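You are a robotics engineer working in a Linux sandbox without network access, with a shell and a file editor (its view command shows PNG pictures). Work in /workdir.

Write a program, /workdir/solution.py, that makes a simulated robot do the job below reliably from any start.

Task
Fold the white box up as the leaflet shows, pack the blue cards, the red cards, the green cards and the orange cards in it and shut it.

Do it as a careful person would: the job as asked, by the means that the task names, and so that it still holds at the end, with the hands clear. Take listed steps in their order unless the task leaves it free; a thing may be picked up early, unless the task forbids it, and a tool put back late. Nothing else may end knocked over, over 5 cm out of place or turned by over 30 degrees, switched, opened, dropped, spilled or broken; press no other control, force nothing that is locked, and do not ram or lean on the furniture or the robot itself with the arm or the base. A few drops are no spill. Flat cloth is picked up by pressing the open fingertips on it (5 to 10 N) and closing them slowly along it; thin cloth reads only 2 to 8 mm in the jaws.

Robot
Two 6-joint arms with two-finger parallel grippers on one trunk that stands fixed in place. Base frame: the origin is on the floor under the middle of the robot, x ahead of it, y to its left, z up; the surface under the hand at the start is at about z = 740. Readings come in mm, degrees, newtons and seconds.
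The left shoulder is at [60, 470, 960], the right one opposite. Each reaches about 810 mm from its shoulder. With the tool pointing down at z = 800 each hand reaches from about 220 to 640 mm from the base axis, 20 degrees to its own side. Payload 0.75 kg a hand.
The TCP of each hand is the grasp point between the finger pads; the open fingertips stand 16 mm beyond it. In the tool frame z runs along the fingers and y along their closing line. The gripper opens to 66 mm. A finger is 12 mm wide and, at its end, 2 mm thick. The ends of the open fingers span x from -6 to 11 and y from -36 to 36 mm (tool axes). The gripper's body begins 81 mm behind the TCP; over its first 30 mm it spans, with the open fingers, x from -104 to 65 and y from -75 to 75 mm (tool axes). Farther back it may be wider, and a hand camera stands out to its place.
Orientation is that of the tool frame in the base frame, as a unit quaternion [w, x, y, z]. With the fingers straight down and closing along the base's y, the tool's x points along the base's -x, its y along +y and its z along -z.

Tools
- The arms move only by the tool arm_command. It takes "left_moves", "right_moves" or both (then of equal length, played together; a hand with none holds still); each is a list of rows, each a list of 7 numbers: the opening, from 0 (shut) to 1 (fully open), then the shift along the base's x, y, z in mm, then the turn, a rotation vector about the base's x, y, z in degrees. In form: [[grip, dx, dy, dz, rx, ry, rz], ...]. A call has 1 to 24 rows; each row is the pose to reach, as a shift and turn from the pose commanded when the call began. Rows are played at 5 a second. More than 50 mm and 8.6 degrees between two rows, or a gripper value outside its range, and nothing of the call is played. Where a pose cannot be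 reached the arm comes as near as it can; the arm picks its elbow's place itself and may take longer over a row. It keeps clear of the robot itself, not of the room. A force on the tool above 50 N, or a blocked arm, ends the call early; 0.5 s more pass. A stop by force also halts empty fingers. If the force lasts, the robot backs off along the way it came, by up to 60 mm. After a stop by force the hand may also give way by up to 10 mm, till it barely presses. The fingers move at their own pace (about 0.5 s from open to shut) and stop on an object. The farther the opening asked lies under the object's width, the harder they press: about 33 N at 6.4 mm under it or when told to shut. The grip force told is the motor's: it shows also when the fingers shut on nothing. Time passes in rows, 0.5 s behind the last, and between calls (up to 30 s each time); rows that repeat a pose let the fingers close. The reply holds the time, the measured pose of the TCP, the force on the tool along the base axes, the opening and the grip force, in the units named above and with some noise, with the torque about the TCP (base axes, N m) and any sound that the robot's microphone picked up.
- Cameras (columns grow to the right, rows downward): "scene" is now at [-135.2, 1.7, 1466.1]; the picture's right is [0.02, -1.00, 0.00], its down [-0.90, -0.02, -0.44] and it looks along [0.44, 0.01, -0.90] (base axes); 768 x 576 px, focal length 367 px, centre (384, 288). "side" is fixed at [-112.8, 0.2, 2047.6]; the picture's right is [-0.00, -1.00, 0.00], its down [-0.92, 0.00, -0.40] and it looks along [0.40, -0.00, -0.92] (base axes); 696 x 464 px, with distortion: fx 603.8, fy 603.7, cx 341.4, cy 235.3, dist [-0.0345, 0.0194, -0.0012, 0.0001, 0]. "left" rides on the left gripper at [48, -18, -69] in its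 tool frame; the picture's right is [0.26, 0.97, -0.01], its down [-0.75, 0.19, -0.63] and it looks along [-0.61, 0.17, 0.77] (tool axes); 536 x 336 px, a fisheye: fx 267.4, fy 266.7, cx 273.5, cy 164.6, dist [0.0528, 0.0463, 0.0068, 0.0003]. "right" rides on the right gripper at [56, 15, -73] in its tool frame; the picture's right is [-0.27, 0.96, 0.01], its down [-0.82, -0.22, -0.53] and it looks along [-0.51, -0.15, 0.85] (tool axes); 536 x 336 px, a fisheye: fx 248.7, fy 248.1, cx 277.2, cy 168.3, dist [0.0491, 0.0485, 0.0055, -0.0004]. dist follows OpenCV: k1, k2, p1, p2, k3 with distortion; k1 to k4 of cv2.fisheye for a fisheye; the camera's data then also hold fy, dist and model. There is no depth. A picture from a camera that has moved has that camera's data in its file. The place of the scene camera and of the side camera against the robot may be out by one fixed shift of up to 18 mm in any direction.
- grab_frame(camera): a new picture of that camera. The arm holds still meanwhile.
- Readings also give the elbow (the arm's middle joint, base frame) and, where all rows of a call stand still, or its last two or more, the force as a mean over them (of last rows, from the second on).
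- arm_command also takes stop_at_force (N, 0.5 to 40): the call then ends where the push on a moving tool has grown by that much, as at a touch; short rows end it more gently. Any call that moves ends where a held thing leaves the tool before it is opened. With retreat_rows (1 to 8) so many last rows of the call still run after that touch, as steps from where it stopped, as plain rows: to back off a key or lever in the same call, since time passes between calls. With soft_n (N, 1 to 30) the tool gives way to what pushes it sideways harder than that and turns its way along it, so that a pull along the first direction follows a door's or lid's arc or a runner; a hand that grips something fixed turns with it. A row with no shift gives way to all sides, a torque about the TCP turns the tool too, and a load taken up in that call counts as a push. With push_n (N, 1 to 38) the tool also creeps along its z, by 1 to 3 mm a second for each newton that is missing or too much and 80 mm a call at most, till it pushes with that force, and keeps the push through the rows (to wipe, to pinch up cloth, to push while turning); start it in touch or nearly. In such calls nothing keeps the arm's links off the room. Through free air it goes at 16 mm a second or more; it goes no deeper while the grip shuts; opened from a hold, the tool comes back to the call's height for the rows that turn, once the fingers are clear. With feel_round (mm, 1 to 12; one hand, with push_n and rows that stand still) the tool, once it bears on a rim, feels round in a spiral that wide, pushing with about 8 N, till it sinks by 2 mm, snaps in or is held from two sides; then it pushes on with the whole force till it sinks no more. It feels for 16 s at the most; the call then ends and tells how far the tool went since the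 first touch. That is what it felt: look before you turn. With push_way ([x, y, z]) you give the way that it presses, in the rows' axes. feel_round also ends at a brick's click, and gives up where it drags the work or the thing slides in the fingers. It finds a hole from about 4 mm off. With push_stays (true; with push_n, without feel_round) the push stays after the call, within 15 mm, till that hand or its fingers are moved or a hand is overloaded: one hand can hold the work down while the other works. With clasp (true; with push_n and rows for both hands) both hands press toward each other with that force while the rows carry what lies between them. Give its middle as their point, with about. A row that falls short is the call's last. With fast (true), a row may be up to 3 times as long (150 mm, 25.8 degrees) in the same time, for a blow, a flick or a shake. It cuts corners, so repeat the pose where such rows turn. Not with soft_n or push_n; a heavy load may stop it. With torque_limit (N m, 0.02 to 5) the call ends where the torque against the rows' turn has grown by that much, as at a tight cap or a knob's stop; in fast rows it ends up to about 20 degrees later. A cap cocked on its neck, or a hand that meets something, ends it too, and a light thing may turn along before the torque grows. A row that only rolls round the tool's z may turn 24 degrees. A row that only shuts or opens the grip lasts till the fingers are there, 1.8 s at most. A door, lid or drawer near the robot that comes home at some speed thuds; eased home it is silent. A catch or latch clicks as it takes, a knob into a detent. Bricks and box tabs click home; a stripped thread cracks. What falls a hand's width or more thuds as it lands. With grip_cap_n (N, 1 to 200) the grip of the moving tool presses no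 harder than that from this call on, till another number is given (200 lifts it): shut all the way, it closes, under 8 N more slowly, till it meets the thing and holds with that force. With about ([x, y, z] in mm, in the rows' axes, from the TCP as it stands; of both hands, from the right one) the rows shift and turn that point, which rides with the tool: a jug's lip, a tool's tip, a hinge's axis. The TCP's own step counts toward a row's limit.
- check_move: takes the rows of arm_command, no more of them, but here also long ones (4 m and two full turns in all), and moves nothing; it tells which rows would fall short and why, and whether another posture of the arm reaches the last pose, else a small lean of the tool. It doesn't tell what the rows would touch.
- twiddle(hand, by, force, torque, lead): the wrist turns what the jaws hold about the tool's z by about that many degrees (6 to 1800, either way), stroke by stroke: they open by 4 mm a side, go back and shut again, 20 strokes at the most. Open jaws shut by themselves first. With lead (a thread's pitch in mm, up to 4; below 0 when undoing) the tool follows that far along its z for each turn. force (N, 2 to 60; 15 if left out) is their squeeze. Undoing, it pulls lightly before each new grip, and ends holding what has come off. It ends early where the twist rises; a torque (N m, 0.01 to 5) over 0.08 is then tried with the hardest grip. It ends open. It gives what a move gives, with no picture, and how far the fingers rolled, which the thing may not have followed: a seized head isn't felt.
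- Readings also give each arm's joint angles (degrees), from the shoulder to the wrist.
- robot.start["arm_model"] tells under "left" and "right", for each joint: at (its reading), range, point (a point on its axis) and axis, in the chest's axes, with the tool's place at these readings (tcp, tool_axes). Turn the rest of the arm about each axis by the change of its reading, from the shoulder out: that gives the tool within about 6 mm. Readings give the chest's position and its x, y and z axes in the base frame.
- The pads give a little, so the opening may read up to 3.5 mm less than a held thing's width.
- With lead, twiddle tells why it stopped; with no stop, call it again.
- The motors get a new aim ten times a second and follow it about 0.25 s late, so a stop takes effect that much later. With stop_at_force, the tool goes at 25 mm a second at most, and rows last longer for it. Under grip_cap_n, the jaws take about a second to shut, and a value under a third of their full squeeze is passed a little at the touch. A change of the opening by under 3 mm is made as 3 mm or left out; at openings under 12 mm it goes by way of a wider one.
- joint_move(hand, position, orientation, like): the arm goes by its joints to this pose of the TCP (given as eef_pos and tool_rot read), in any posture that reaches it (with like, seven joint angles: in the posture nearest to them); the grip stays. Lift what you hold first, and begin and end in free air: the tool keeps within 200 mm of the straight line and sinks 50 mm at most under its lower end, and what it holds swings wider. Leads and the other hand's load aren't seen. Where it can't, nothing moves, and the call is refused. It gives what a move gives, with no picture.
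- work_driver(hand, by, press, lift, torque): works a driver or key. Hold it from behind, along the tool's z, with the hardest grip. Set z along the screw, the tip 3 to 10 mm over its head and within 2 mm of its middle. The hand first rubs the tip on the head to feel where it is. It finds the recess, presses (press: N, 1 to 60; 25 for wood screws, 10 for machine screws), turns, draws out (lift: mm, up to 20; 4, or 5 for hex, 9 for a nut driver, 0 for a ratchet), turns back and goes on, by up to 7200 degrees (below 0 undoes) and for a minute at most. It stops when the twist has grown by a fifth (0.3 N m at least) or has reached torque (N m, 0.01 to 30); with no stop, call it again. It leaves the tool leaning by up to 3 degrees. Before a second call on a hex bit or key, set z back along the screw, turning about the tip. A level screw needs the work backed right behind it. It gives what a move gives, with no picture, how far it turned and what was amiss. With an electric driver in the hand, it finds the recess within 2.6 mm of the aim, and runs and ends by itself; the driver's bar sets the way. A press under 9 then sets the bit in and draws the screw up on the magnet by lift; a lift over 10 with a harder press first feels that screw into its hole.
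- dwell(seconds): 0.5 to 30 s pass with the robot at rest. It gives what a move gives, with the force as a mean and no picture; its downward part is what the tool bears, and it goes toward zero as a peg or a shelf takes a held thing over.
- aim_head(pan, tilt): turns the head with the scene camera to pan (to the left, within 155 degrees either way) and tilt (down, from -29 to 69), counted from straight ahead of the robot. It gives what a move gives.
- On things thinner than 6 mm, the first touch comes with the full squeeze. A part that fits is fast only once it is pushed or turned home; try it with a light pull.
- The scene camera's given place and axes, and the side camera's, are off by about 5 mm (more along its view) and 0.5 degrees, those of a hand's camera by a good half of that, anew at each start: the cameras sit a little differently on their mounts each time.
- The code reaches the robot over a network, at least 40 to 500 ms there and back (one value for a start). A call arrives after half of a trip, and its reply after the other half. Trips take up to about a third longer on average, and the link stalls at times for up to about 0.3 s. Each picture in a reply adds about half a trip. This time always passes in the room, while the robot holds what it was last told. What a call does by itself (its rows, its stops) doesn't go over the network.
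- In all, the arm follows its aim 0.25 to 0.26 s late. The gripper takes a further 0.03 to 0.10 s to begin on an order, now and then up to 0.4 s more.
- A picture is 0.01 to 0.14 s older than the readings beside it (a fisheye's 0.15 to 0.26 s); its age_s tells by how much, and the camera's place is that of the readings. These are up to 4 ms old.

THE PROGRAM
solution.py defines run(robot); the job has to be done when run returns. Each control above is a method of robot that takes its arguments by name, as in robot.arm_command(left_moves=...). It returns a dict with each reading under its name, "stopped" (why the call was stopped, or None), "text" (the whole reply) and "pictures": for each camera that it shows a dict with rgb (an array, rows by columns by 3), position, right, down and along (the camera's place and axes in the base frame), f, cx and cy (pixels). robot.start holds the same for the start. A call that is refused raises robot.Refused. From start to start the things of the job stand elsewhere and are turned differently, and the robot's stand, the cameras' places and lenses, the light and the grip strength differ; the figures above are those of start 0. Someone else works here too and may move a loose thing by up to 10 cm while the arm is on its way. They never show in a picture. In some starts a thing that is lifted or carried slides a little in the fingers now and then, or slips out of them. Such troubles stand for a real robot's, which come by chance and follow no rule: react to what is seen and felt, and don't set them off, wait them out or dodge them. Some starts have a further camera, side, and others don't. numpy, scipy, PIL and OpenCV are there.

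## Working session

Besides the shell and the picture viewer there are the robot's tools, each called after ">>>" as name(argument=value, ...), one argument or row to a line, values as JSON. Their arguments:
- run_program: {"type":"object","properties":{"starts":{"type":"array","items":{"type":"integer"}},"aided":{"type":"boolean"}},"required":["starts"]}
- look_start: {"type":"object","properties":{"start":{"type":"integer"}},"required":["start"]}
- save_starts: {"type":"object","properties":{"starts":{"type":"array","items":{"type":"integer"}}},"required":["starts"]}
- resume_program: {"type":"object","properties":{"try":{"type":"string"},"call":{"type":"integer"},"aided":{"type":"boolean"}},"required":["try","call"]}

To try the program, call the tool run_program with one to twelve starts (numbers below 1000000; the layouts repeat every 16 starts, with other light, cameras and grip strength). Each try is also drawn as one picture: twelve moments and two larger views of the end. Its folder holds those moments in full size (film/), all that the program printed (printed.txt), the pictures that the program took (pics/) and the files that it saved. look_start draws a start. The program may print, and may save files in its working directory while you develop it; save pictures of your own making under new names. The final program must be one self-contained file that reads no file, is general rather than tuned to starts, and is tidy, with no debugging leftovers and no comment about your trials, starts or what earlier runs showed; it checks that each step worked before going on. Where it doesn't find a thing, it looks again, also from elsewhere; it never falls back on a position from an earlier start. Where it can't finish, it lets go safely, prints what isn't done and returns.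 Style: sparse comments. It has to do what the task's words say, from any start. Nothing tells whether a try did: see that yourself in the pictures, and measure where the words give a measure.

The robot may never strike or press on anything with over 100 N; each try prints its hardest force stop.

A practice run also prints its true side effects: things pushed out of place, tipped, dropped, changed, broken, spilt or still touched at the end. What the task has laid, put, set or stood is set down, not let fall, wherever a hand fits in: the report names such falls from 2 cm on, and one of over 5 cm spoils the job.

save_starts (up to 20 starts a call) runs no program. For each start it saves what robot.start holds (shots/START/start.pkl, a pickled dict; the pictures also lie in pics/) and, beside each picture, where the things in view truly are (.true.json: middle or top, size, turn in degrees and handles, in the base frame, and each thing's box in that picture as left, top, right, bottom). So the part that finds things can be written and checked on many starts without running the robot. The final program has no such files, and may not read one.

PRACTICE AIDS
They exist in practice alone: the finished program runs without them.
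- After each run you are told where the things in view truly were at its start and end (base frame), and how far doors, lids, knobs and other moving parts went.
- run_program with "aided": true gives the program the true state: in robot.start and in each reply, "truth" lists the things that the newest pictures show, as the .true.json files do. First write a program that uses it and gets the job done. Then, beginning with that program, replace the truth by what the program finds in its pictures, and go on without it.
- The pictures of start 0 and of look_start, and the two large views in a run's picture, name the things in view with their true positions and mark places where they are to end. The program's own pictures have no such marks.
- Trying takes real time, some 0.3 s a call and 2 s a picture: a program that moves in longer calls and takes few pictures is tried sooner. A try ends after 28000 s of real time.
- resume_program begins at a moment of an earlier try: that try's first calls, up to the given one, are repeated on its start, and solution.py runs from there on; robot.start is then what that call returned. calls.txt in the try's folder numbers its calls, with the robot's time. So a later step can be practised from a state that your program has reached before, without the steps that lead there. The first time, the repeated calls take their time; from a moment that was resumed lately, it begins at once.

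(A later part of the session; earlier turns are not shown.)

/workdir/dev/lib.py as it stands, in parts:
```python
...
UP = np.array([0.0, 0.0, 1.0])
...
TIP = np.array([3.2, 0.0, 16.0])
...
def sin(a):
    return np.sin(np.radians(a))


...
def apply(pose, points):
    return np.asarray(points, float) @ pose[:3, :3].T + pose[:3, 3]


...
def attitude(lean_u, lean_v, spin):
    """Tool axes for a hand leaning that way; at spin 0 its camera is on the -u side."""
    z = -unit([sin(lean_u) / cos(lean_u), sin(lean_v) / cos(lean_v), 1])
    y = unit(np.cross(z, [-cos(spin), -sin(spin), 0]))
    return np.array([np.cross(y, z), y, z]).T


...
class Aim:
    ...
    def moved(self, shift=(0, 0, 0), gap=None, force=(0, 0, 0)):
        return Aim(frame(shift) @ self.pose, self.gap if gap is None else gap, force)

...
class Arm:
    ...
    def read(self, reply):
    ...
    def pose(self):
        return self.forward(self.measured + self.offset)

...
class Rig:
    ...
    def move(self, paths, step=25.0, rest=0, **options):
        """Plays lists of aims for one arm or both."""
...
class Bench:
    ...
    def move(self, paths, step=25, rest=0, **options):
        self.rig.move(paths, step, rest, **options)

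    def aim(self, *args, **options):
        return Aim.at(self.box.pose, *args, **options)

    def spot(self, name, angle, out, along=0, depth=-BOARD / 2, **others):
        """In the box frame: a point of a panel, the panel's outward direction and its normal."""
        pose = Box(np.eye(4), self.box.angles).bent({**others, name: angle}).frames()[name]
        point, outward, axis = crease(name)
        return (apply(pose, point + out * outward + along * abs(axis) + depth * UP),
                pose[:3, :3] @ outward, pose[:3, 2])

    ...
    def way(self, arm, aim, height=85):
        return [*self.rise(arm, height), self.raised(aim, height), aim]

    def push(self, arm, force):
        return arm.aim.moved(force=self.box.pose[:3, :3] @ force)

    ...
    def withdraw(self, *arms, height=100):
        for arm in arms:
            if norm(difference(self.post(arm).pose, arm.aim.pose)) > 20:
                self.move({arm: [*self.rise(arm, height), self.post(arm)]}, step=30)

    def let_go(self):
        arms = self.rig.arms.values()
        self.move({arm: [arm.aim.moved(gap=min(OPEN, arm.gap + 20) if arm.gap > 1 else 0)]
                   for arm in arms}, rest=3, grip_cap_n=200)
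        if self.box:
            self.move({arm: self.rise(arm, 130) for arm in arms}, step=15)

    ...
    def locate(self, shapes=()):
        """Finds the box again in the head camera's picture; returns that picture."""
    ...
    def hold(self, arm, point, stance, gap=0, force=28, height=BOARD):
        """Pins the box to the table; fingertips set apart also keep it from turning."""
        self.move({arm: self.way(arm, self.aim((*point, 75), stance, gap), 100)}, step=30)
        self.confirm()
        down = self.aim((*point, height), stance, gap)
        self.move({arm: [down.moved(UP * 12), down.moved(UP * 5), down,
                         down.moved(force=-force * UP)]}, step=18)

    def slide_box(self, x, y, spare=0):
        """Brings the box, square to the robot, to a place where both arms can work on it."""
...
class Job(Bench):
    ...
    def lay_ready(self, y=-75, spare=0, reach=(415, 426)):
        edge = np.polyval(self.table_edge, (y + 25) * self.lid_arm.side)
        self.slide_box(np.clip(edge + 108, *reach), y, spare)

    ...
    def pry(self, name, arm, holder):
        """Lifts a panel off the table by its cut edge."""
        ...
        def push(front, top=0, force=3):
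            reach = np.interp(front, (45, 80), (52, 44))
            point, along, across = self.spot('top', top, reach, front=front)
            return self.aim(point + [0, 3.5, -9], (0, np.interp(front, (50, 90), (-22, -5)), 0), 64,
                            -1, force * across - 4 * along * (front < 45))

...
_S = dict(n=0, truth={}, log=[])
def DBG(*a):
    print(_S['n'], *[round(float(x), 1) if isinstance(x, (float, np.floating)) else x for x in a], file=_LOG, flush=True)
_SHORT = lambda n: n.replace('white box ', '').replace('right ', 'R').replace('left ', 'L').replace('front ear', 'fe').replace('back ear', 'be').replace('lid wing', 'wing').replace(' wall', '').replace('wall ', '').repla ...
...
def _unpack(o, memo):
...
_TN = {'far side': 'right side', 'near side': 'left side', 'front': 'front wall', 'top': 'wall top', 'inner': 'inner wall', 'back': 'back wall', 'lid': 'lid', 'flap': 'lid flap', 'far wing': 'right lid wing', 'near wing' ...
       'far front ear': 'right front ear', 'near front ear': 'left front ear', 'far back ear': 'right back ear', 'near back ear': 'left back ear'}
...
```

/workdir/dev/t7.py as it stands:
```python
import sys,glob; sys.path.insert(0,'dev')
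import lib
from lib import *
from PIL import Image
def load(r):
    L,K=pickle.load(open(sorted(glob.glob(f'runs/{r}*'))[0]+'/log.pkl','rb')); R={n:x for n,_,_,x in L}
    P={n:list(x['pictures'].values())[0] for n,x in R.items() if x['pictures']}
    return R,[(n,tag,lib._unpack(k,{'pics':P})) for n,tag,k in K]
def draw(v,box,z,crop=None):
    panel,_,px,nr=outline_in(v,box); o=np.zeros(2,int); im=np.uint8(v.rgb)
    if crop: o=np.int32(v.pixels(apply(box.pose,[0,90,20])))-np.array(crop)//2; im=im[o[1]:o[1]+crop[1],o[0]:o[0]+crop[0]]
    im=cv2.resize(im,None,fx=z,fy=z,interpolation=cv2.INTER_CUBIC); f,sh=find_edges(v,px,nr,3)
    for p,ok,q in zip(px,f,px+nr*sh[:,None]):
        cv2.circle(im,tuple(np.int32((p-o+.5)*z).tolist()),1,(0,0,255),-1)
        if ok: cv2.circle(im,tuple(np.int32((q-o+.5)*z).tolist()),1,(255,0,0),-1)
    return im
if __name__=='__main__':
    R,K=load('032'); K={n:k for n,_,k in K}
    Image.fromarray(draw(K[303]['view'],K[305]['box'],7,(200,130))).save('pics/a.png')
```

```bash
cd /workdir && cat > dev/t52.py <<'EOF'
import sys; sys.path.insert(0,'/workdir/dev')
from t7 import *
d=sys.argv[1]
L,K=pickle.load(open(d+'/log.pkl','rb'))
n,st=pickle.load(open('runs/071_start54/ck_laying.pkl','rb')); job=lib._unpack(st,{'spy':None})
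for n,name,kw,r in L:
    if int(sys.argv[2])<=n<=int(sys.argv[3]) and name!='grab_frame':
        a=job.front_arm; a.read(r); t={x['name']:x for x in r.get('truth',[])}
        tip=apply(a.pose,TIP+[0,-a.gap/2,0]); tip2=apply(a.pose,TIP+[0,a.gap/2,0]); tip=max(tip,tip2,key=lambda p:p[0])
        print(n,np.round(tip,1),np.round(a.force),{lib._SHORT(k):(np.round(v['centre'],1).tolist(),round(v.get('now',0),1)) for k,v in t.items() if 'right' in k and 'wing' not in k})
EOF
python3 dev/t52.py runs/077_start54 120 165 | cut -c1-170
```

```text
120 [ 585.3 -193.2  776.6] [11.  4. -1.] {'Rfe': ([537.0, -240.0, 745.0], 0.0), 'Rside': ([540.0, -133.0, 745.0], -0.0), 'Rbe': ([543.0, -27.0, 746.0], 1.3)}
122 [ 574.9 -193.6  763.6] [-1. -1. -2.] {'Rfe': ([537.0, -240.0, 745.0], 0.0), 'Rside': ([540.0, -133.0, 745.0], -0.0), 'Rbe': ([543.0, -27.0, 746.0], 1.3)}
123 [ 565.7 -196.8  750.2] [-10.  -3.  -2.] {'Rfe': ([537.0, -240.0, 745.0], 0.0), 'Rside': ([540.0, -133.0, 745.0], -0.0), 'Rbe': ([543.0, -27.0, 746.0], 1.3)}
124 [ 565.3 -196.9  752.5] [-5. -2.  4.] {'Rfe': ([537.0, -240.0, 746.0], 0.0), 'Rside': ([540.0, -133.0, 746.0], 2.5), 'Rbe': ([543.0, -27.0, 747.0], 1.3)}
125 [ 561.1 -192.4  756.2] [-8. -3.  4.] {'Rfe': ([537.0, -240.0, 746.0], 0.0), 'Rside': ([540.0, -133.0, 746.0], 1.0), 'Rbe': ([543.0, -27.0, 746.0], 1.3)}
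126 [ 561.3 -191.5  760.6] [-10.  -2.   4.] {'Rfe': ([537.0, -240.0, 746.0], 0.0), 'Rside': ([540.0, -133.0, 746.0], 1.0), 'Rbe': ([543.0, -27.0, 746.0], 1.3)}
127 [ 560.4 -191.2  765.5] [-9. -4.  4.] {'Rfe': ([537.0, -240.0, 746.0], 0.0), 'Rside': ([540.0, -133.0, 746.0], 1.0), 'Rbe': ([543.0, -27.0, 746.0], 1.3)}
128 [ 556.1 -189.5  768.7] [-6. -2.  4.] {'Rfe': ([537.0, -240.0, 746.0], 0.0), 'Rside': ([540.0, -133.0, 746.0], 1.0), 'Rbe': ([543.0, -27.0, 746.0], 1.3)}
129 [ 572.  -194.2  752. ] [ 9.  4. -3.] {'Rfe': ([537.0, -240.0, 745.0], 0.0), 'Rside': ([540.0, -133.0, 745.0], -0.0), 'Rbe': ([543.0, -27.0, 746.0], 1.3)}
130 [ 584.2 -194.6  777. ] [11.  4. -2.] {'Rfe': ([537.0, -240.0, 745.0], 0.0), 'Rside': ([540.0, -133.0, 745.0], -0.0), 'Rbe': ([543.0, -27.0, 746.0], 1.3)}
132 [ 572.2 -191.4  760.7] [ 5.  2. -2.] {'Rfe': ([537.0, -240.0, 745.0], 0.0), 'Rside': ([540.0, -133.0, 745.0], -0.0), 'Rbe': ([543.0, -27.0, 746.0], 1.3)}
133 [ 565.  -192.6  749.4] [-17.  -2.  -1.] {'Rfe': ([537.0, -240.0, 745.0], 0.0), 'Rside': ([540.0, -133.0, 745.0], -0.0), 'Rbe': ([543.0, -27.0, 746.0], 1.3)}
134 [ 564.  -194.3  752.1] [-17.  -3.   4.] {'Rfe': ([536.0, -242.0, 747.0], 0.0), 'Rside': ([540.0, -134.0, 747.0], 3.3), 'Rbe': ([543.0, -29.0, 747.0], 1.2)}
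135 [ 563.5 -194.3  755.1] [-20.  -4.   5.] {'Rfe': ([535.0, -242.0, 748.0], 0.0), 'Rside': ([539.0, -134.0, 748.0], 6.9), 'Rbe': ([543.0, -29.0, 749.0], 1.2)}
136 [ 563.5 -194.1  756.9] [-20.  -4.   6.] {'Rfe': ([535.0, -242.0, 749.0], 0.0), 'Rside': ([539.0, -134.0, 749.0], 9.2), 'Rbe': ([543.0, -29.0, 750.0], 1.2)}
137 [ 563.1 -194.2  759.1] [-14.   0.   4.] {'Rfe': ([535.0, -242.0, 750.0], 0.0), 'Rside': ([539.0, -135.0, 750.0], 11.3), 'Rbe': ([543.0, -29.0, 751.0], 1.2)}
138 [ 539.9 -174.4  758.2] [-7. -4.  2.] {'Rside': ([540.0, -135.0, 745.0], -0.0), 'Rfe': ([535.0, -242.0, 745.0], 0.0), 'Rbe': ([543.0, -29.0, 746.0], 1.2)}
139 [ 585.6 -194.4  776.7] [11.  4. -2.] {'Rfe': ([536.0, -242.0, 745.0], 0.0), 'Rside': ([540.0, -135.0, 745.0], -0.0), 'Rbe': ([543.0, -29.0, 746.0], 1.2)}
141 [ 571.3 -193.3  762.2] [-1. -1. -3.] {'Rfe': ([536.0, -242.0, 745.0], 0.0), 'Rside': ([540.0, -135.0, 745.0], -0.0), 'Rbe': ([543.0, -29.0, 746.0], 1.2)}
142 [ 564.  -194.8  748.9] [-18.  -3.   0.] {'Rfe': ([535.0, -242.0, 745.0], 0.0), 'Rside': ([540.0, -135.0, 745.0], 0.0), 'Rbe': ([543.0, -29.0, 746.0], 1.2)}
143 [ 563.3 -196.   751.8] [-17.  -2.   3.] {'Rfe': ([535.0, -243.0, 747.0], 0.0), 'Rside': ([539.0, -136.0, 747.0], 3.6), 'Rbe': ([543.0, -30.0, 748.0], 1.2)}
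144 [ 562.8 -195.6  754.6] [-16.  -2.   5.] {'Rfe': ([534.0, -243.0, 748.0], 0.0), 'Rside': ([539.0, -136.0, 748.0], 6.8), 'Rbe': ([543.0, -30.0, 749.0], 1.2)}
145 [ 562.7 -195.7  756.9] [-18.  -4.   4.] {'Rfe': ([534.0, -243.0, 750.0], 0.0), 'Rside': ([539.0, -136.0, 750.0], 9.8), 'Rbe': ([543.0, -30.0, 750.0], 1.2)}
146 [ 562.2 -196.2  759.4] [-20.  -4.   4.] {'Rfe': ([534.0, -243.0, 751.0], 0.0), 'Rside': ([538.0, -136.0, 751.0], 12.8), 'Rbe': ([543.0, -30.0, 751.0], 1.2)}
147 [ 539.3 -177.1  758.6] [-8. -6.  2.] {'Rside': ([539.0, -136.0, 745.0], 0.1), 'Rfe': ([534.0, -243.0, 745.0], 0.0), 'Rbe': ([543.0, -30.0, 746.0], 1.2)}
148 [ 582.8 -195.5  776.6] [12.  5. -1.] {'Rfe': ([534.0, -243.0, 745.0], 0.0), 'Rside': ([539.0, -136.0, 745.0], 0.1), 'Rbe': ([543.0, -30.0, 746.0], 1.2)}
150 [ 569.9 -196.7  761.2] [ 1.  0. -3.] {'Rfe': ([534.0, -243.0, 745.0], 0.0), 'Rside': ([539.0, -136.0, 745.0], 0.1), 'Rbe': ([543.0, -30.0, 746.0], 1.2)}
151 [ 563.3 -198.1  748.3] [-20.  -4.   0.] {'Rfe': ([534.0, -243.0, 745.0], 0.0), 'Rside': ([539.0, -136.0, 745.0], 0.1), 'Rbe': ([543.0, -30.0, 746.0], 1.2)}
152 [ 563.2 -198.6  751.6] [-18.  -3.   4.] {'Rfe': ([534.0, -244.0, 747.0], 0.0), 'Rside': ([539.0, -136.0, 747.0], 4.1), 'Rbe': ([543.0, -31.0, 748.0], 1.2)}
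153 [ 562.8 -198.3  754.2] [-19.  -4.   5.] {'Rfe': ([534.0, -244.0, 748.0], 0.0), 'Rside': ([539.0, -137.0, 748.0], 7.2), 'Rbe': ([543.0, -31.0, 749.0], 1.2)}
154 [ 562.3 -198.8  757.1] [-20.  -5.   4.] {'Rfe': ([534.0, -244.0, 750.0], 0.0), 'Rside': ([539.0, -137.0, 750.0], 10.4), 'Rbe': ([543.0, -31.0, 750.0], 1.2)}
155 [ 561.7 -198.8  759.8] [-22.  -4.   5.] {'Rfe': ([533.0, -244.0, 751.0], 0.0), 'Rside': ([538.0, -137.0, 751.0], 13.5), 'Rbe': ([543.0, -31.0, 752.0], 1.2)}
156 [ 537.7 -179.1  758.6] [-8. -6.  3.] {'Rside': ([539.0, -137.0, 745.0], 0.1), 'Rfe': ([534.0, -244.0, 745.0], 0.0), 'Rbe': ([544.0, -31.0, 746.0], 1.2)}
157 [ 584.4 -197.1  774.9] [11.  6. -1.] {'Rfe': ([534.0, -244.0, 745.0], 0.0), 'Rside': ([539.0, -137.0, 745.0], 0.1), 'Rbe': ([544.0, -31.0, 746.0], 1.2)}
159 [ 571.3 -198.7  758.5] [-3. -1. -1.] {'Rfe': ([534.0, -244.0, 745.0], 0.0), 'Rside': ([539.0, -137.0, 745.0], 0.1), 'Rbe': ([544.0, -31.0, 746.0], 1.2)}
160 [ 563.3 -197.8  748. ] [-15.  -6.  -0.] {'Rfe': ([534.0, -244.0, 745.0], 0.0), 'Rside': ([539.0, -137.0, 745.0], 0.1), 'Rbe': ([544.0, -31.0, 746.0], 1.2)}
161 [ 563.2 -198.1  751.6] [-12.  -4.   3.] {'Rfe': ([534.0, -244.0, 747.0], 0.0), 'Rside': ([539.0, -137.0, 747.0], 4.2), 'Rbe': ([544.0, -31.0, 748.0], 1.2)}
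162 [ 563.  -198.2  754.2] [-11.  -2.   6.] {'Rfe': ([534.0, -244.0, 748.0], 0.0), 'Rside': ([539.0, -137.0, 748.0], 7.0), 'Rbe': ([544.0, -32.0, 749.0], 1.2)}
163 [ 554.8 -192.1  757.4] [-12.  -7.   4.] {'Rfe': ([534.0, -245.0, 746.0], 0.0), 'Rside': ([539.0, -137.0, 746.0], 0.3), 'Rbe': ([544.0, -32.0, 746.0], 1.2)}
164 [ 554.  -192.2  760.9] [-11.  -6.   3.] {'Rfe': ([534.0, -245.0, 746.0], 0.0), 'Rside': ([539.0, -137.0, 746.0], 0.3), 'Rbe': ([544.0, -32.0, 746.0], 1.2)}
165 [ 553.3 -191.9  766. ] [-11.  -5.   4.] {'Rfe': ([534.0, -245.0, 746.0], 0.0), 'Rside': ([539.0, -137.0, 746.0], 0.3), 'Rbe': ([544.0, -32.0, 746.0], 1.2)}
```

```bash
cd /workdir; python3 dev/t52.py runs/077_start54 102 119 | awk '{print $1,$2,$3,$4,$5,$6,$7,$8,$9}' | paste - <(python3 dev/t52.py runs/077_start54 102 119 | grep -o "Rside[^)]*" | awk '{print $NF}') ; python3 dev/t52.py runs/077_start54 168 174 | grep -o "Rside[^)]*" | awk '{print $NF}' | xargs
cat > dev/e30.py <<'EOF'
def trial(job, name, stances, N0, N, place, down=6, gap=58, limit=12.5):
    arm,holder=job.front_arm,job.lid_arm; width=49.2
    ang=lambda h: np.degrees(np.arcsin(min(1, h / width)))
    edge=lambda h: job.spot(name, ang(h), width, place)
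    start,out,_=edge(0); stance=stances[0]
    finger = np.sign(attitude(*stance)[:, 1] @ out); th=lambda: 0 if globals().get('DRY') else _S['truth']['white box '+_TN[name]]['now']
    on=lambda p,g,force=(0,0,0): job.aim(p,stance,g,finger,force)
    low=lambda off,force=(0,0,0): on(start + off * out, gap + off, force)
    job.move({arm: job.way(arm, low(7).moved(10 * UP), 25)})
    job.move({arm: [low(7, -4 * UP), *(low(0, -down * UP - n * out) for n in (min(4,N0), N0))],
              holder: [holder.aim] * 5 + [job.push(holder, max(0,N0 - 6) * out - 30 * UP)]}, step=3)
    first=job.tip(arm,finger); risen=0; log=[]; todo=list(stances[1:]); n=N0; sunk=0
    def note(tag=''):
        F=job.box.pose[:3,:3].T@arm.force
        log.append(tag+'%d/%d,%d/h%.1f'%(th(),-F@out,F[2],job.tip(arm,finger)[2]-first[2]-width*sin(th())))
    for lift in np.arange(0,14,1.0):
        point, along, across = edge(max(0, risen) + 4)
        job.move({arm: [on(point, gap, lift * across - n * along)]}, 3)
        tip=job.tip(arm,finger); risen=tip[2]-first[2]-sunk
        if (first-tip)@out>8: break
        note()
        if risen>3.5 and todo:
            for stance in todo:
                drop=10*(abs(sin(stance[1]))-abs(sin(stances[0][1])))
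                job.move({arm: [on(point-drop*UP, gap, (lift-1) * across - n * along)]}, 3); note('*')
            todo=[]; n=N; sunk=drop/2; risen=job.tip(arm,finger)[2]-first[2]-sunk
        if th()>limit or risen>16:
            log.append('OK'); job.move({arm:[low(0,-N*out),low(7)]},3); break
    DBG('T',stances,N0,N,*log[-11:])
    stance=stances[0]
    job.move({arm:[low(7).moved(25*UP),low(7).moved(25*UP+12*out)],holder:[job.push(holder,-28*UP)]},8)
    job.locate()
def main(job, resumed):
    job.slide_box(410,-125)
    for held,tests in [(((-75,-58),(-4,38,30)),[('far side',s,n0,n,-68) for s,n0,n in [
            ([(6,-5,100),(6,-30,100),(6,-30,88)],10,3),
            ([(6,-5,96),(6,-30,96),(6,-30,88)],10,3),
            ([(6,-5,90),(6,-30,90)],10,3),
            ([(6,-12,96),(6,-35,96),(6,-35,88)],10,3),
            ([(6,-24,85)],10,12),
            ([(6,-5,90)],10,3)]])]:
        job.hold(job.lid_arm,*held)
        for a in tests:
            try: trial(job,*a)
            except Trouble as t: DBG('TROUBLE',a,t); job.let_go(); job.locate(); job.hold(job.lid_arm,*held)
    DBG('DONE')
EOF
./build e30 071_start54:laying && timeout 200 ./dry | awk '{$1="";print}' | sort | uniq -c | sort -rn | head
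```

```text
102 [ 566.1 -194.9 750.4] [-16. -0. -1.] {'Rfe':	0.0
103 [ 565.7 -195.8 752.7] [-14. -1. 4.] {'Rfe':	2.9
104 [ 565.4 -196. 755.4] [-16. -1. 4.] {'Rfe':	6.3
105 [ 565.3 -196. 757.9] [-20. -3. 4.] {'Rfe':	8.8
106 [ 549.8 -185.7 758. ] [-7. -3. 2.]	-0.0
107 [ 585.4 -193.6 777.2] [10. 3. -2.] {'Rfe':	-0.0
109 [ 573.4 -193.1 761.3] [-0. -2. -3.] {'Rfe':	-0.0
110 [ 565. -195.3 750.8] [-18. -2. -1.] {'Rfe':	-0.0
111 [ 553.7 -189. 753. ] [-8. -1. -1.]	-0.0
112 [ 584.9 -194.8 777.8] [10. 4. -2.] {'Rfe':	-0.0
114 [ 574.1 -192.7 762.6] [-1. -0. -2.] {'Rfe':	-0.0
115 [ 566.7 -193.7 750.3] [-14. -1. -1.] {'Rfe':	-0.0
116 [ 566.4 -194.4 753.6] [-22. -4. 4.] {'Rfe':	3.9
117 [ 566.3 -194.4 756.3] [-20. -3. 5.] {'Rfe':	7.1
118 [ 565.6 -194.4 759.6] [-21. -4. 6.] {'Rfe':	11.0
119 [ 539.3 -174.7 756.8] [-6. -2. 3.] {'Rside':	-0.0
0.3 0.3 3.7 6.1 8.6 0.1 0.1
resume runs/071_start54 call 83
     12  ['l', 'r'] {'reach': 584, 'lim': 4}
      1  ok: 94 moves, 176 s
      1  ['r'] {'reach': 578}
      1  ['r'] {'low': 29}
      1  ['l'] {'reach': 585}
      1  ['l'] {'reach': 584, 'lim': 4}
```

>>> resume_program(
  try="071_start54",
  call=83,
  aided=true,
)

```text
start 54: the program ran to its end; ended at 275 s after 62 calls; force stops 0; side effects: cardbox is still touched; picture: runs/078_start54/film.png
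truly, at the start (base frame, mm): white box middle [486.0, -121.0, 745.0], turned 8.0 degrees; blue cards middle [617.0, -347.0, 754.0], turned 105.0 degrees; white box inside top [485.0, -119.0, 747.0], turned 8.0 degrees; red cards middle [426.0, -471.0, 754.0], turned 65.0 degrees; green cards middle [419.0, 417.0, 754.0], turned -64.0 degrees; orange cards middle [379.0, 284.0, 754.0], turned 67.0 degrees; white box left lid wing middle [338.0, 72.0, 745.0], turned to 0.0 degrees (shut 90.0, open 0.0); white box left front ear middle [370.0, -245.0, 745.0], turned to -0.0 degrees (shut 90.0, open 0.0); white box lid flap middle [445.0, 181.0, 745.0], turned to 0.0 degrees (shut 90.0, open 0.0); white box left side middle [356.0, -138.0, 745.0], turned to 0.0 degrees (shut 90.0, open 0.0); white box lid middle [458.0, 85.0, 745.0], turned to 0.0 degrees (shut 90.0, open 0.0); white box left back ear middle [342.0, -33.0, 745.0], turned to 0.0 degrees (shut 90.0, open 0.0); white box front wall middle [500.0, -226.0, 745.0], turned to -0.0 degrees (shut 90.0, open 0.0); white box wall top middle [504.0, -254.0, 745.0], turned to -0.0 degrees (shut 90.0, open 0.0); white box back wall middle [471.0, -15.0, 745.0], turned to -0.0 degrees (shut 90.0, open 0.0); white box inner wall middle [507.0, -281.0, 745.0], turned to -0.0 degrees (shut 90.0, open 0.0)
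truly, at the end (base frame, mm): white box middle [409.0, -129.0, 745.0], turned -2.0 degrees; blue cards middle [575.0, -378.0, 754.0], turned 179.0 degrees; white box inside top [409.0, -128.0, 747.0], turned -2.0 degrees; red cards middle [426.0, -471.0, 754.0], turned 65.0 degrees; green cards middle [419.0, 417.0, 754.0], turned -64.0 degrees; orange cards middle [532.0, 348.0, 754.0], turned -1.0 degrees; white box right front ear middle [537.0, -241.0, 746.0], turned to 0.9 degrees (shut 90.0, open 0.0); white box left side middle [278.0, -125.0, 745.0], turned to 0.0 degrees (shut 90.0, open 0.0); white box right side middle [540.0, -133.0, 745.0], turned to 0.1 degrees (shut 90.0, open 0.0); white box left front ear middle [275.0, -233.0, 745.0], turned to 0.0 degrees (shut 90.0, open 0.0); white box front wall middle [406.0, -235.0, 746.0], turned to 0.9 degrees (shut 90.0, open 0.0); white box wall top middle [405.0, -263.0, 746.0], turned to 0.0 degrees (shut 90.0, open 0.0); white box inner wall middle [404.0, -291.0, 747.0], turned to 0.0 degrees (shut 90.0, open 0.0); white box left back ear middle [282.0, -20.0, 746.0], turned to 1.2 degrees (shut 90.0, open 0.0); white box back wall middle [412.0, -23.0, 745.0], turned to -0.0 degrees (shut 90.0, open 0.0); white box right back ear middle [543.0, -27.0, 746.0], turned to 1.2 degrees (shut 90.0, open 0.0)
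truly, parts that move: white box left lid wing turns from 90 (shut) to 0 (open) degrees: 0 at the start, 0 to 0 on the way, -0 at the end; white box left front ear turns from 90 (shut) to 0 (open) degrees: -0 at the start, -0 to -0 on the way, 0 at the end; white box lid flap turns from 90 (shut) to 0 (open) degrees: 0 at the start, 0 to 0 on the way, -0 at the end; white box left side turns from 90 (shut) to 0 (open) degrees: 0 at the start, 0 to 0 on the way, 0 at the end; white box lid turns from 90 (shut) to 0 (open) degrees: 0 at the start, 0 to 1.8 on the way, 0 at the end; white box left back ear turns from 90 (shut) to 0 (open) degrees: 0 at the start, 0 to 1.3 on the way, 1.2 at the end; white box front wall turns from 90 (shut) to 0 (open) degrees: -0 at the start, -0 to 1.5 on the way, 0.9 at the end; white box wall top turns from 90 (shut) to 0 (open) degrees: -0 at the start, -0 to -0 on the way, 0 at the end
```

```bash
cd /workdir && W=300 ./lg
```

```text
## runs/078_start54 12:29
85 packs b(6 3 1 0) s2.4 r(7 0 0 0) s2.3 g(-11 -4 4 0) s2.3 o(-9 -1 1 0) s1.7
97 look [90, 97, 97] err -0.0 -2.8 y0.9 | (411 -129 745 -1 0) 
103 T [(6, -5, 100), (6, -30, 100), (6, -30, 88)] 10 3
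109 T [(6, -5, 96), (6, -30, 96), (6, -30, 88)] 10 3 0/8,1/h2.4
120 T [(6, -5, 90), (6, -30, 90)] 10 3 2/16,4/h-0.3 5/16,4/h0.1 *1/18,4/h2.4 0/3,3/h6.2 0/11,4/h12.4 0/8,4/h18.2 OK
126 T [(6, -12, 96), (6, -35, 96), (6, -35, 88)] 10 3 0/8,-2/h2.6
134 T [(6, -24, 85)] 10 12 3/15,4/h0.0 5/13,5/h0.0 8/11,5/h-0.0
143 T [(6, -5, 90)] 10 3 2/10,4/h-0.2 5/12,4/h-0.3 8/10,4/h-0.4 10/12,4/h-0.2
145 DONE
```

```bash
cd /workdir && cat > dev/e31.py <<'EOF'
def main(job, resumed):
    for name in ('near side','far wing','near wing','flap'):
        for k in range(2):
            n0=len(_S['log'])
            try:
                width, most, _, place, _, *held = job.FLAPS[name]
                arm, holder = [job.front_arm, job.lid_arm][::1 if 'side' in name else -1]
                if name in ('near wing', 'flap'): job.slide_box(402, -170)
                else: job.lay_ready(-75 if 'side' in name else -125)
                job.hold(holder, *held); job.pry(name, arm, holder); job.withdraw(arm, holder); job.locate()
            except Trouble as t: DBG('TROUBLE',name,t); job.let_go(); job.locate()
            A=[x['now'] for _,nm,_,r in _S['log'][n0:] for x in r.get('truth',[]) if x['name']=='white box '+_TN[name] and nm=='arm_command']
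            DBG('ANGLES',name,[round(a) for a in A if a>1],'end',A[-1])
            if A[-1]>3: break
    DBG('DONE')
EOF
./build e31 071_start54:laying; python3 -c "
import pickle; s=pickle.load(open('shots/0/start.pkl','rb')); print(s['arm_model']['left']['range'], s['arm_model']['right']['range'])"; sed -n 1,75p src/b_vision.py
```

```text
resume runs/071_start54 call 83
[[-175.0, 175.0], [-104.0, 70.0], [0.0, 0.0], [2.0, 178.0], [-175.0, 175.0], [-105.0, 126.0], [-175.0, 175.0]] [[-175.0, 175.0], [-104.0, 70.0], [0.0, 0.0], [2.0, 178.0], [-175.0, 175.0], [-105.0, 126.0], [-175.0, 175.0]]


# ----------------------------------------------------------------- the box

def blank_panels():
    """name: (parent, point on the crease, outward direction, outline of the flat panel)"""
    def both(half):
        return half + [(-u, v) for u, v in half[::-1]]

    panels = {
        'floor': (None, (0, 0), (0, 0), both([(106.5, -81.5), (106.5, 81.5)])),
        'front': ('floor', (0, -81.5), (0, -1), both([(108, -130.8), (108, -81.5)])),
        'top': ('front', (0, -130.8), (0, -1), both([(103.5, -137.5), (103.5, -130.8)])),
        'inner': ('top', (0, -137.5), (0, -1), both([
            (41.3, -183), (44, -186.1), (74.5, -186.1), (77.3, -183), (101.5, -183),
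            (103.5, -137.5)])),
        'back': ('floor', (0, 81.5), (0, 1), both([(106.8, 81.5), (106.8, 130.6)])),
        'lid': ('back', (0, 130.6), (0, 1), both([(102, 130.6), (102, 283.5)])),
        'flap': ('lid', (0, 283.5), (0, 1), both([(97.6, 283.5), (85.1, 324.5)])),
    }
    pairs = {
        'side': ('floor', (106.5, 0), (1, 0),
                 [(106.5, -78.3), (155.7, -78.3), (155.7, 78.3), (106.5, 78.3)]),
        'front ear': ('side', (132, -78.3), (0, -1),
                      [(110, -78.3), (110, -137), (143.5, -137), (153.6, -117), (153.6, -78.3)]),
        'back ear': ('side', (132, 78.3), (0, 1),
                     [(153.8, 78.3), (153.8, 113), (143.8, 133), (110, 133), (110, 78.3)]),
        'wing': ('lid', (102, 207), (1, 0),
                 [(102, 134.4), (111.4, 137), (119.6, 142.2), (127.9, 151.2), (136.1, 164),
                  (143.9, 179.7), (143.9, 260.5), (102, 277.5)]),
    }
    for end, s in ENDS.items():
        for name, (parent, point, outward, outline) in pairs.items():
            panels[f'{end} {name}'] = (
                f'{end} side' if parent == 'side' else parent, (s * point[0], point[1]),
                (s * outward[0], outward[1]), [(s * u, v) for u, v in outline][::s])
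    return panels


ENDS = {'far': 1, 'near': -1}
BOARD = 3.0
PANELS = blank_panels()
NAMES = list(PANELS)
SLOTS = [[(u, -72.2), (u + 37, -72.2), (u + 37, -77), (u, -77)] for u in (-77, 40)]
MAP_ORIGIN = np.array([-170.0, -200.0])


def panel_maps():
    maps = np.zeros((len(NAMES), 1080, 680), np.uint8)
    for image, name in zip(maps, NAMES):
        cv2.fillPoly(image, [np.int32(np.round((PANELS[name][3] - MAP_ORIGIN) * 2))], 1)
    return maps


def edge_samples(spacing=4.0):
    rows = []
    outlines = [(k, PANELS[name][3], 0) for k, name in enumerate(NAMES)]
    for k, outline, slot in outlines + [(0, outline, 1) for outline in SLOTS]:
        corners = np.array(outline, float)
        for a, b in zip(corners, np.roll(corners, -1, 0)):
            length = norm(b - a)
            if length > 4.5:
                count, along = max(1, int((length - 3) / spacing)), unit(b - a)
                for s in (np.arange(count) - (count - 1) / 2) * spacing:
                    rows.append((k, slot, *((a + b) / 2 + s * along), 0, along[1], -along[0], 0))
    rows = np.array(rows)
    return rows[:, 0].astype(int), rows[:, 1] > 0, rows[:, 2:5], rows[:, 5:]


def carries(hinge, name):
    return name is not None and (name == hinge or carries(hinge, PANELS[name][0]))


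PANEL_MAPS = panel_maps()
EDGE_PANEL, EDGE_OF_SLOT, EDGE_POINT, EDGE_NORMAL = edge_samples()
```

>>> resume_program(
  try="071_start54",
  call=83,
  aided=true,
)

```text
start 54: the program ran to its end; ended at 416 s after 115 calls; force stops 0; side effects: none; picture: runs/079_start54/film.png
truly, at the start (base frame, mm): white box middle [486.0, -121.0, 745.0], turned 8.0 degrees; blue cards middle [617.0, -347.0, 754.0], turned 105.0 degrees; white box inside top [485.0, -119.0, 747.0], turned 8.0 degrees; red cards middle [426.0, -471.0, 754.0], turned 65.0 degrees; green cards middle [419.0, 417.0, 754.0], turned -64.0 degrees; orange cards middle [379.0, 284.0, 754.0], turned 67.0 degrees; white box left lid wing middle [338.0, 72.0, 745.0], turned to 0.0 degrees (shut 90.0, open 0.0); white box left front ear middle [370.0, -245.0, 745.0], turned to -0.0 degrees (shut 90.0, open 0.0); white box lid flap middle [445.0, 181.0, 745.0], turned to 0.0 degrees (shut 90.0, open 0.0); white box left side middle [356.0, -138.0, 745.0], turned to 0.0 degrees (shut 90.0, open 0.0); white box lid middle [458.0, 85.0, 745.0], turned to 0.0 degrees (shut 90.0, open 0.0); white box left back ear middle [342.0, -33.0, 745.0], turned to 0.0 degrees (shut 90.0, open 0.0); white box front wall middle [500.0, -226.0, 745.0], turned to -0.0 degrees (shut 90.0, open 0.0); white box wall top middle [504.0, -254.0, 745.0], turned to -0.0 degrees (shut 90.0, open 0.0); white box back wall middle [471.0, -15.0, 745.0], turned to -0.0 degrees (shut 90.0, open 0.0); white box inner wall middle [507.0, -281.0, 745.0], turned to -0.0 degrees (shut 90.0, open 0.0)
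truly, at the end (base frame, mm): white box middle [401.0, -173.0, 745.0], turned -2.0 degrees; blue cards middle [575.0, -378.0, 754.0], turned 179.0 degrees; white box inside top [401.0, -172.0, 747.0], turned -2.0 degrees; red cards middle [426.0, -471.0, 754.0], turned 65.0 degrees; green cards middle [419.0, 417.0, 754.0], turned -64.0 degrees; orange cards middle [532.0, 348.0, 754.0], turned -1.0 degrees; white box lid flap middle [412.0, 130.0, 748.0], turned to 8.2 degrees (shut 90.0, open 0.0); white box inner wall middle [395.0, -335.0, 747.0], turned to -0.0 degrees (shut 90.0, open 0.0); white box wall top middle [396.0, -307.0, 746.0], turned to -0.0 degrees (shut 90.0, open 0.0); white box front wall middle [397.0, -279.0, 746.0], turned to 0.9 degrees (shut 90.0, open 0.0); white box lid middle [409.0, 34.0, 745.0], turned to 0.0 degrees (shut 90.0, open 0.0); white box right front ear middle [528.0, -285.0, 745.0], turned to 0.0 degrees (shut 90.0, open 0.0); white box left lid wing middle [293.0, 41.0, 758.0], turned to 42.9 degrees (shut 90.0, open 0.0); white box left front ear middle [267.0, -276.0, 750.0], turned to 0.0 degrees (shut 90.0, open 0.0); white box right lid wing middle [530.0, 33.0, 745.0], turned to 0.2 degrees (shut 90.0, open 0.0); white box back wall middle [405.0, -67.0, 745.0], turned to -0.1 degrees (shut 90.0, open 0.0)
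truly, parts that move: white box left lid wing turns from 90 (shut) to 0 (open) degrees: 0 at the start, -0.4 to 86.3 on the way, 42.9 at the end; white box left front ear turns from 90 (shut) to 0 (open) degrees: -0 at the start, -0 to -0 on the way, 0 at the end; white box lid flap turns from 90 (shut) to 0 (open) degrees: 0 at the start, 0 to 24.9 on the way, 8.2 at the end; white box left side turns from 90 (shut) to 0 (open) degrees: 0 at the start, -0.1 to 30.2 on the way, 10.7 at the end; white box lid turns from 90 (shut) to 0 (open) degrees: 0 at the start, 0 to 1.9 on the way, 0 at the end; white box left back ear turns from 90 (shut) to 0 (open) degrees: 0 at the start, 0 to 1.3 on the way, 1.3 at the end; white box front wall turns from 90 (shut) to 0 (open) degrees: -0 at the start, -0 to 1.3 on the way, 0.9 at the end; white box wall top turns from 90 (shut) to 0 (open) degrees: -0 at the start, -0 to -0 on the way, -0 at the end
```

```bash
cd /workdir && W=200 ./lg; grep -n "def crease" -A14 src/b_vision.py; grep -n "^PANELS" -B22 -A12 src/b_vision.py | cut -c1-120
```

```text
## runs/079_start54 12:35
88 in (-154 47 -1) d(2 -3 -2) F(-21 -4 4) g60.1 | (415 -79 745 -1 0) 
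94 pried 5 2 6 (-148 47 24) d(1 -3 -7) F(-15 1 -1) g59.8 | Lside=30
96 located err -0.5 -2.7 y1.0 ns-10| Lside=11
101 ANGLES near side [6, 12, 16, 21, 27, 30, 11, 11] end 10.7
103 packs b(6 3 1 0) s2.4 r(7 0 0 0) s2.2 g(-11 -4 4 0) s2.3 o(-9 -1 1 0) s1.7
115 look [91, 93, 87] err 0.9 -2.8 y1.1 ns-10| (416 -128 745 -1 0) 
120 in (144 227 6) d(-2 2 4) F(25 -3 1) g60.8 | 
126 pried 5 11  (81 180 12) d(-61 -45 -3) F(2 -6 0) g58.0 | 
128 located err 0.2 -1.8 y1.5 ns-10| 
133 ANGLES far wing [2, 3, 6, 8] end 0.0
138 in (144 227 6) d(-1 2 4) F(19 -2 3) g60.8 | 
144 pried 5 10  (79 189 10) d(-61 -36 -10) F(4 -1 -1) g58.0 | (418 -126 745 1 0) 
146 located err 0.6 -2.7 y1.6 ns-10| 
151 ANGLES far wing [2, 5, 9, 13, 14] end 0.0
153 packs b(6 3 1 0) s2.4 r(7 0 0 0) s2.2 g(-11 -4 4 0) s2.3 o(-9 -1 1 0) s1.7
165 look [95, 93, 85] err 1.8 -2.6 y0.7 ns-10| (401 -174 745 -1 0) 
170 in (-141 219 -1) d(4 4 -2) F(-22 10 7) g60.5 | 
175 pried 4 4 6 (-104 224 29) d(33 9 3) F(-5 -1 -3) g58.6 | Lwing=86
177 located err 2.0 -2.3 y0.7 ns-10 nw-43| Lwing=43
181 ANGLES near wing [8, 12, 17, 25, 86, 43, 43, 43, 43] end 42.9
186 in (1 322 2) d(1 -4 2) F(-2 23 11) g61.4 | 
192 pried 5 5  (-29 271 29) d(-29 -46 5) F(-1 2 -2) g58.5 | flap=8
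194 located err 1.7 -2.3 y1.1 ns-10 flap-8 nw-42| 
198 ANGLES flap [4, 7, 11, 17, 25, 8, 8, 8, 8, 8] end 8.2
198 DONE
81:def crease(name):
82-    """A point on a panel's crease, its outward direction and its axis, on the flat blank."""
83-    _, point, outward, _ = PANELS[name]
84-    outward = np.array([*outward, 0.0])
85-    return np.array([*point, BOARD / 2]), outward, np.cross(outward, UP)
86-
87-
88-class Box:
89-    def __init__(self, pose, angles=None):
90-        self.pose = pose
91-        self.angles = dict(angles or dict.fromkeys(NAMES[1:], 0.0))
92-
93-    def bent(self, angles):
94-        return Box(self.pose, {**self.angles, **angles})
95-
20-    }
21-    pairs = {
22-        'side': ('floor', (106.5, 0), (1, 0),
23-                 [(106.5, -78.3), (155.7, -78.3), (155.7, 78.3), (106.5, 78.3)]),
24-        'front ear': ('side', (132, -78.3), (0, -1),
25-                      [(110, -78.3), (110, -137), (143.5, -137), (153.6, -117), (153.6, -78.3)]),
26-        'back ear': ('side', (132, 78.3), (0, 1),
27-                     [(153.8, 78.3), (153.8, 113), (143.8, 133), (110, 133), (110, 78.3)]),
28-        'wing': ('lid', (102, 207), (1, 0),
29-                 [(102, 134.4), (111.4, 137), (119.6, 142.2), (127.9, 151.2), (136.1, 164),
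30-                  (143.9, 179.7), (143.9, 260.5), (102, 277.5)]),
31-    }
32-    for end, s in ENDS.items():
33-        for name, (parent, point, outward, outline) in pairs.items():
34-            panels[f'{end} {name}'] = (
35-                f'{end} side' if parent == 'side' else parent, (s * point[0], point[1]),
36-                (s * outward[0], outward[1]), [(s * u, v) for u, v in outline][::s])
37-    return panels
38-
39-
40-ENDS = {'far': 1, 'near': -1}
41-BOARD = 3.0
42:PANELS = blank_panels()
43-NAMES = list(PANELS)
44-SLOTS = [[(u, -72.2), (u + 37, -72.2), (u + 37, -77), (u, -77)] for u in (-77, 40)]
45-MAP_ORIGIN = np.array([-170.0, -200.0])
46-
47-
48-def panel_maps():
49-    maps = np.zeros((len(NAMES), 1080, 680), np.uint8)
50-    for image, name in zip(maps, NAMES):
51-        cv2.fillPoly(image, [np.int32(np.round((PANELS[name][3] - MAP_ORIGIN) * 2))], 1)
52-    return maps
53-
54-
```

```bash
cd /workdir; grep -h " T " runs/07[2345]_start54/log.txt | cut -c1-150
```

```text
95 T (6, -24, 90) 10 6 z2.9 1/18/3 2/13/4 3/10/4 5/13/4 7/19/4 9/15/5
104 T (6, -24, 90) 16 6 z2.8 3/20/4 6/22/3 10/26/4 13/23/3 OK
119 T (6, -24, 90) 22 6 z2.8 5/27/3 7/17/3 9/21/3 9/18/4 12/19/3 OK
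137 T (6, -24, 90) 28 6 z2.7 1/19/4 2/15/3 3/21/3 4/21/4 7/25/3 10/26/3
150 T (6, -24, 90) 16 14 z2.6 1/21/4 2/18/5 4/19/5 6/15/4 8/21/4 10/21/4
164 T (4, -8, 90) 16 6 z0.6 6/21/3 7/22/5 9/17/5 11/19/4 14/21/4 OK
176 T (6, -38, 90) 16 6 z3.9 0/17/3 2/17/5 3/20/4 5/19/5 7/19/6 11/20/3
184 T (15, -24, 90) 16 6 z2.8 0/20/3 0/20/4 1/19/3
190 T (25, -24, 90) 16 6 z3.1 1/14/4
201 T (6, -24, 70) 16 6 z2.4 1/18/4 2/16/3 3/17/4 5/18/4 7/19/3 9/17/5
210 T (6, -24, 110) 16 6 z6.0 0/4/-3 0/6/-3 0/5/-1 0/4/-2
219 T (10, 0, 90) 16 6 z0.6 4/15/3 8/21/3 10/21/5 14/21/4 OK
96 T (6, -8, 90) 7 6 z4.3 [12  1 90] 0/6/2 0/-1/1 0/-1/2 0/11/3 0/5/3 0/6/3
110 T (3.3, -8, 90) 7 6 z4.2 [10  1 90] 0/-2/2 0/6/2 0/-2/2 0/10/3 0/3/3 0/5/3
123 T (6, 0, 90) 7 6 z3.3 [ 4  0 91] 0/-4/1 0/1/0 0/5/3 0/7/3 0/5/3 0/11/3
133 T (3.3, -24, 90) 7 6 z2.8 [23  5 90] 1/9/3 1/11/4 3/9/4 6/16/5 0/10/3
141 T (6, -24, 82) 7 6 z2.8 [23  7 81] 3/14/5 5/7/5 8/7/4
147 T (6, -14, 90) 7 6 z2.0 [15  3 90] 4/8/5
158 T (6, -8, 90) 26 6 z1.9 [10  5 93] 0/21/0 1/24/1 1/25/2 1/17/1 2/16/3 0/8/1
164 T (6, 0, 90) 26 6 z3.4 [ 3  4 91] 0/0/-3
191 T (6, -24, 82) 26 6 z5.7 [22 11 82]
196 T (6, -14, 90) 26 6 z4.9 [13 10 91]
```

```bash
cd /workdir && for r in 064 069 071; do grep -H -E "AGAIN|TROUBLE" runs/${r}_*/log.txt | sed 's/runs\///; s/\/log.txt//' | cut -c1-130; done; grep -h "pried" runs/069_*/log.txt runs/071_*/log.txt | awk '$5 ~ /^[0-9]/ {print $5}' | sort | uniq -c; cat sub.py
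```

```text
064_start22:506 TROUBLE packing the orange cards the orange cards were moved | 
064_start22:510 AGAIN packing the orange cards
064_start22:519 TROUBLE packing the orange cards the orange cards were moved | 
064_start22:523 AGAIN packing the orange cards
064_start28:536 TROUBLE shutting the lid the flap did not go in | 
064_start28:545 AGAIN shutting the lid
064_start29:544 TROUBLE shutting the lid the flap did not go in | 
064_start29:553 AGAIN shutting the lid
064_start31:537 TROUBLE shutting the lid the flap did not go in | 
064_start31:546 AGAIN shutting the lid
064_start31:563 TROUBLE shutting the lid the flap did not go in | 
064_start31:572 AGAIN shutting the lid
064_start32:114 AGAIN folding the near side
064_start32:376 AGAIN folding the near wing
069_start33:404 TROUBLE packing the blue cards a finger landed on the blue cards | 
069_start33:408 AGAIN packing the blue cards
069_start35:300 AGAIN locking the inner wall
069_start35:510 TROUBLE packing the green cards the green cards slipped out of the fingers | 
069_start35:514 AGAIN packing the green cards
069_start36:421 TROUBLE packing the red cards the red cards slipped out of the fingers | 
069_start36:425 AGAIN packing the red cards
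069_start37:78 TROUBLE laying the box ready the blue cards slipped out of the fingers | 
069_start37:80 AGAIN laying the box ready
069_start38:531 AGAIN shutting the lid
069_start38:545 AGAIN shutting the lid
069_start38:559 AGAIN shutting the lid
069_start38:573 AGAIN shutting the lid
069_start38:587 AGAIN shutting the lid
069_start39:356 AGAIN locking the inner wall
069_start40:65 TROUBLE laying the box ready the green cards slipped out of the fingers | 
069_start40:67 AGAIN laying the box ready
069_start40:71 TROUBLE laying the box ready the green cards were moved | 
069_start40:73 AGAIN laying the box ready
069_start41:43 TROUBLE laying the box ready the green cards were moved | 
069_start41:45 AGAIN laying the box ready
071_start44:342 AGAIN locking the inner wall
071_start51:317 AGAIN locking the inner wall
071_start51:381 TROUBLE folding the near wing there is no room to set the orange cards aside | 
071_start51:390 AGAIN folding the near wing
071_start51:394 TROUBLE folding the near wing the orange cards were moved | 
071_start51:403 AGAIN folding the near wing
071_start51:407 TROUBLE folding the near wing the orange cards were moved | 
071_start51:416 AGAIN folding the near wing
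071_start51:418 TROUBLE folding the near wing there is no room to set the orange cards aside | 
071_start51:427 AGAIN folding the near wing
071_start51:431 TROUBLE folding the near wing the orange cards were moved | 
071_start51:440 AGAIN folding the near wing
071_start54:106 AGAIN folding the far side
071_start54:128 AGAIN folding the far side
071_start54:152 AGAIN folding the far side
071_start54:187 AGAIN folding the far side
071_start54:210 AGAIN folding the far side
071_start55:447 TROUBLE packing the blue cards the blue cards were moved | 
071_start55:451 AGAIN packing the blue cards
      1 2.0
     13 2.7
     31 6
def sub(f,a,b,n=1):
    import glob
    f=glob.glob('/workdir/src/'+f+'*')[0] if '/' not in f else '/workdir/'+f.lstrip('./')
    s=open(f).read(); assert a in s,(f,a); open(f,'w').write(s.replace(a,b,n))
def between(f,a,b,new):
    import glob
    f=glob.glob('/workdir/src/'+f+'*')[0] if '/' not in f else '/workdir/'+f.lstrip('./')
    s=open(f).read(); i=s.index(a); j=s.index(b,i) if b else len(s); open(f,'w').write(s[:i]+new+s[j:])
```

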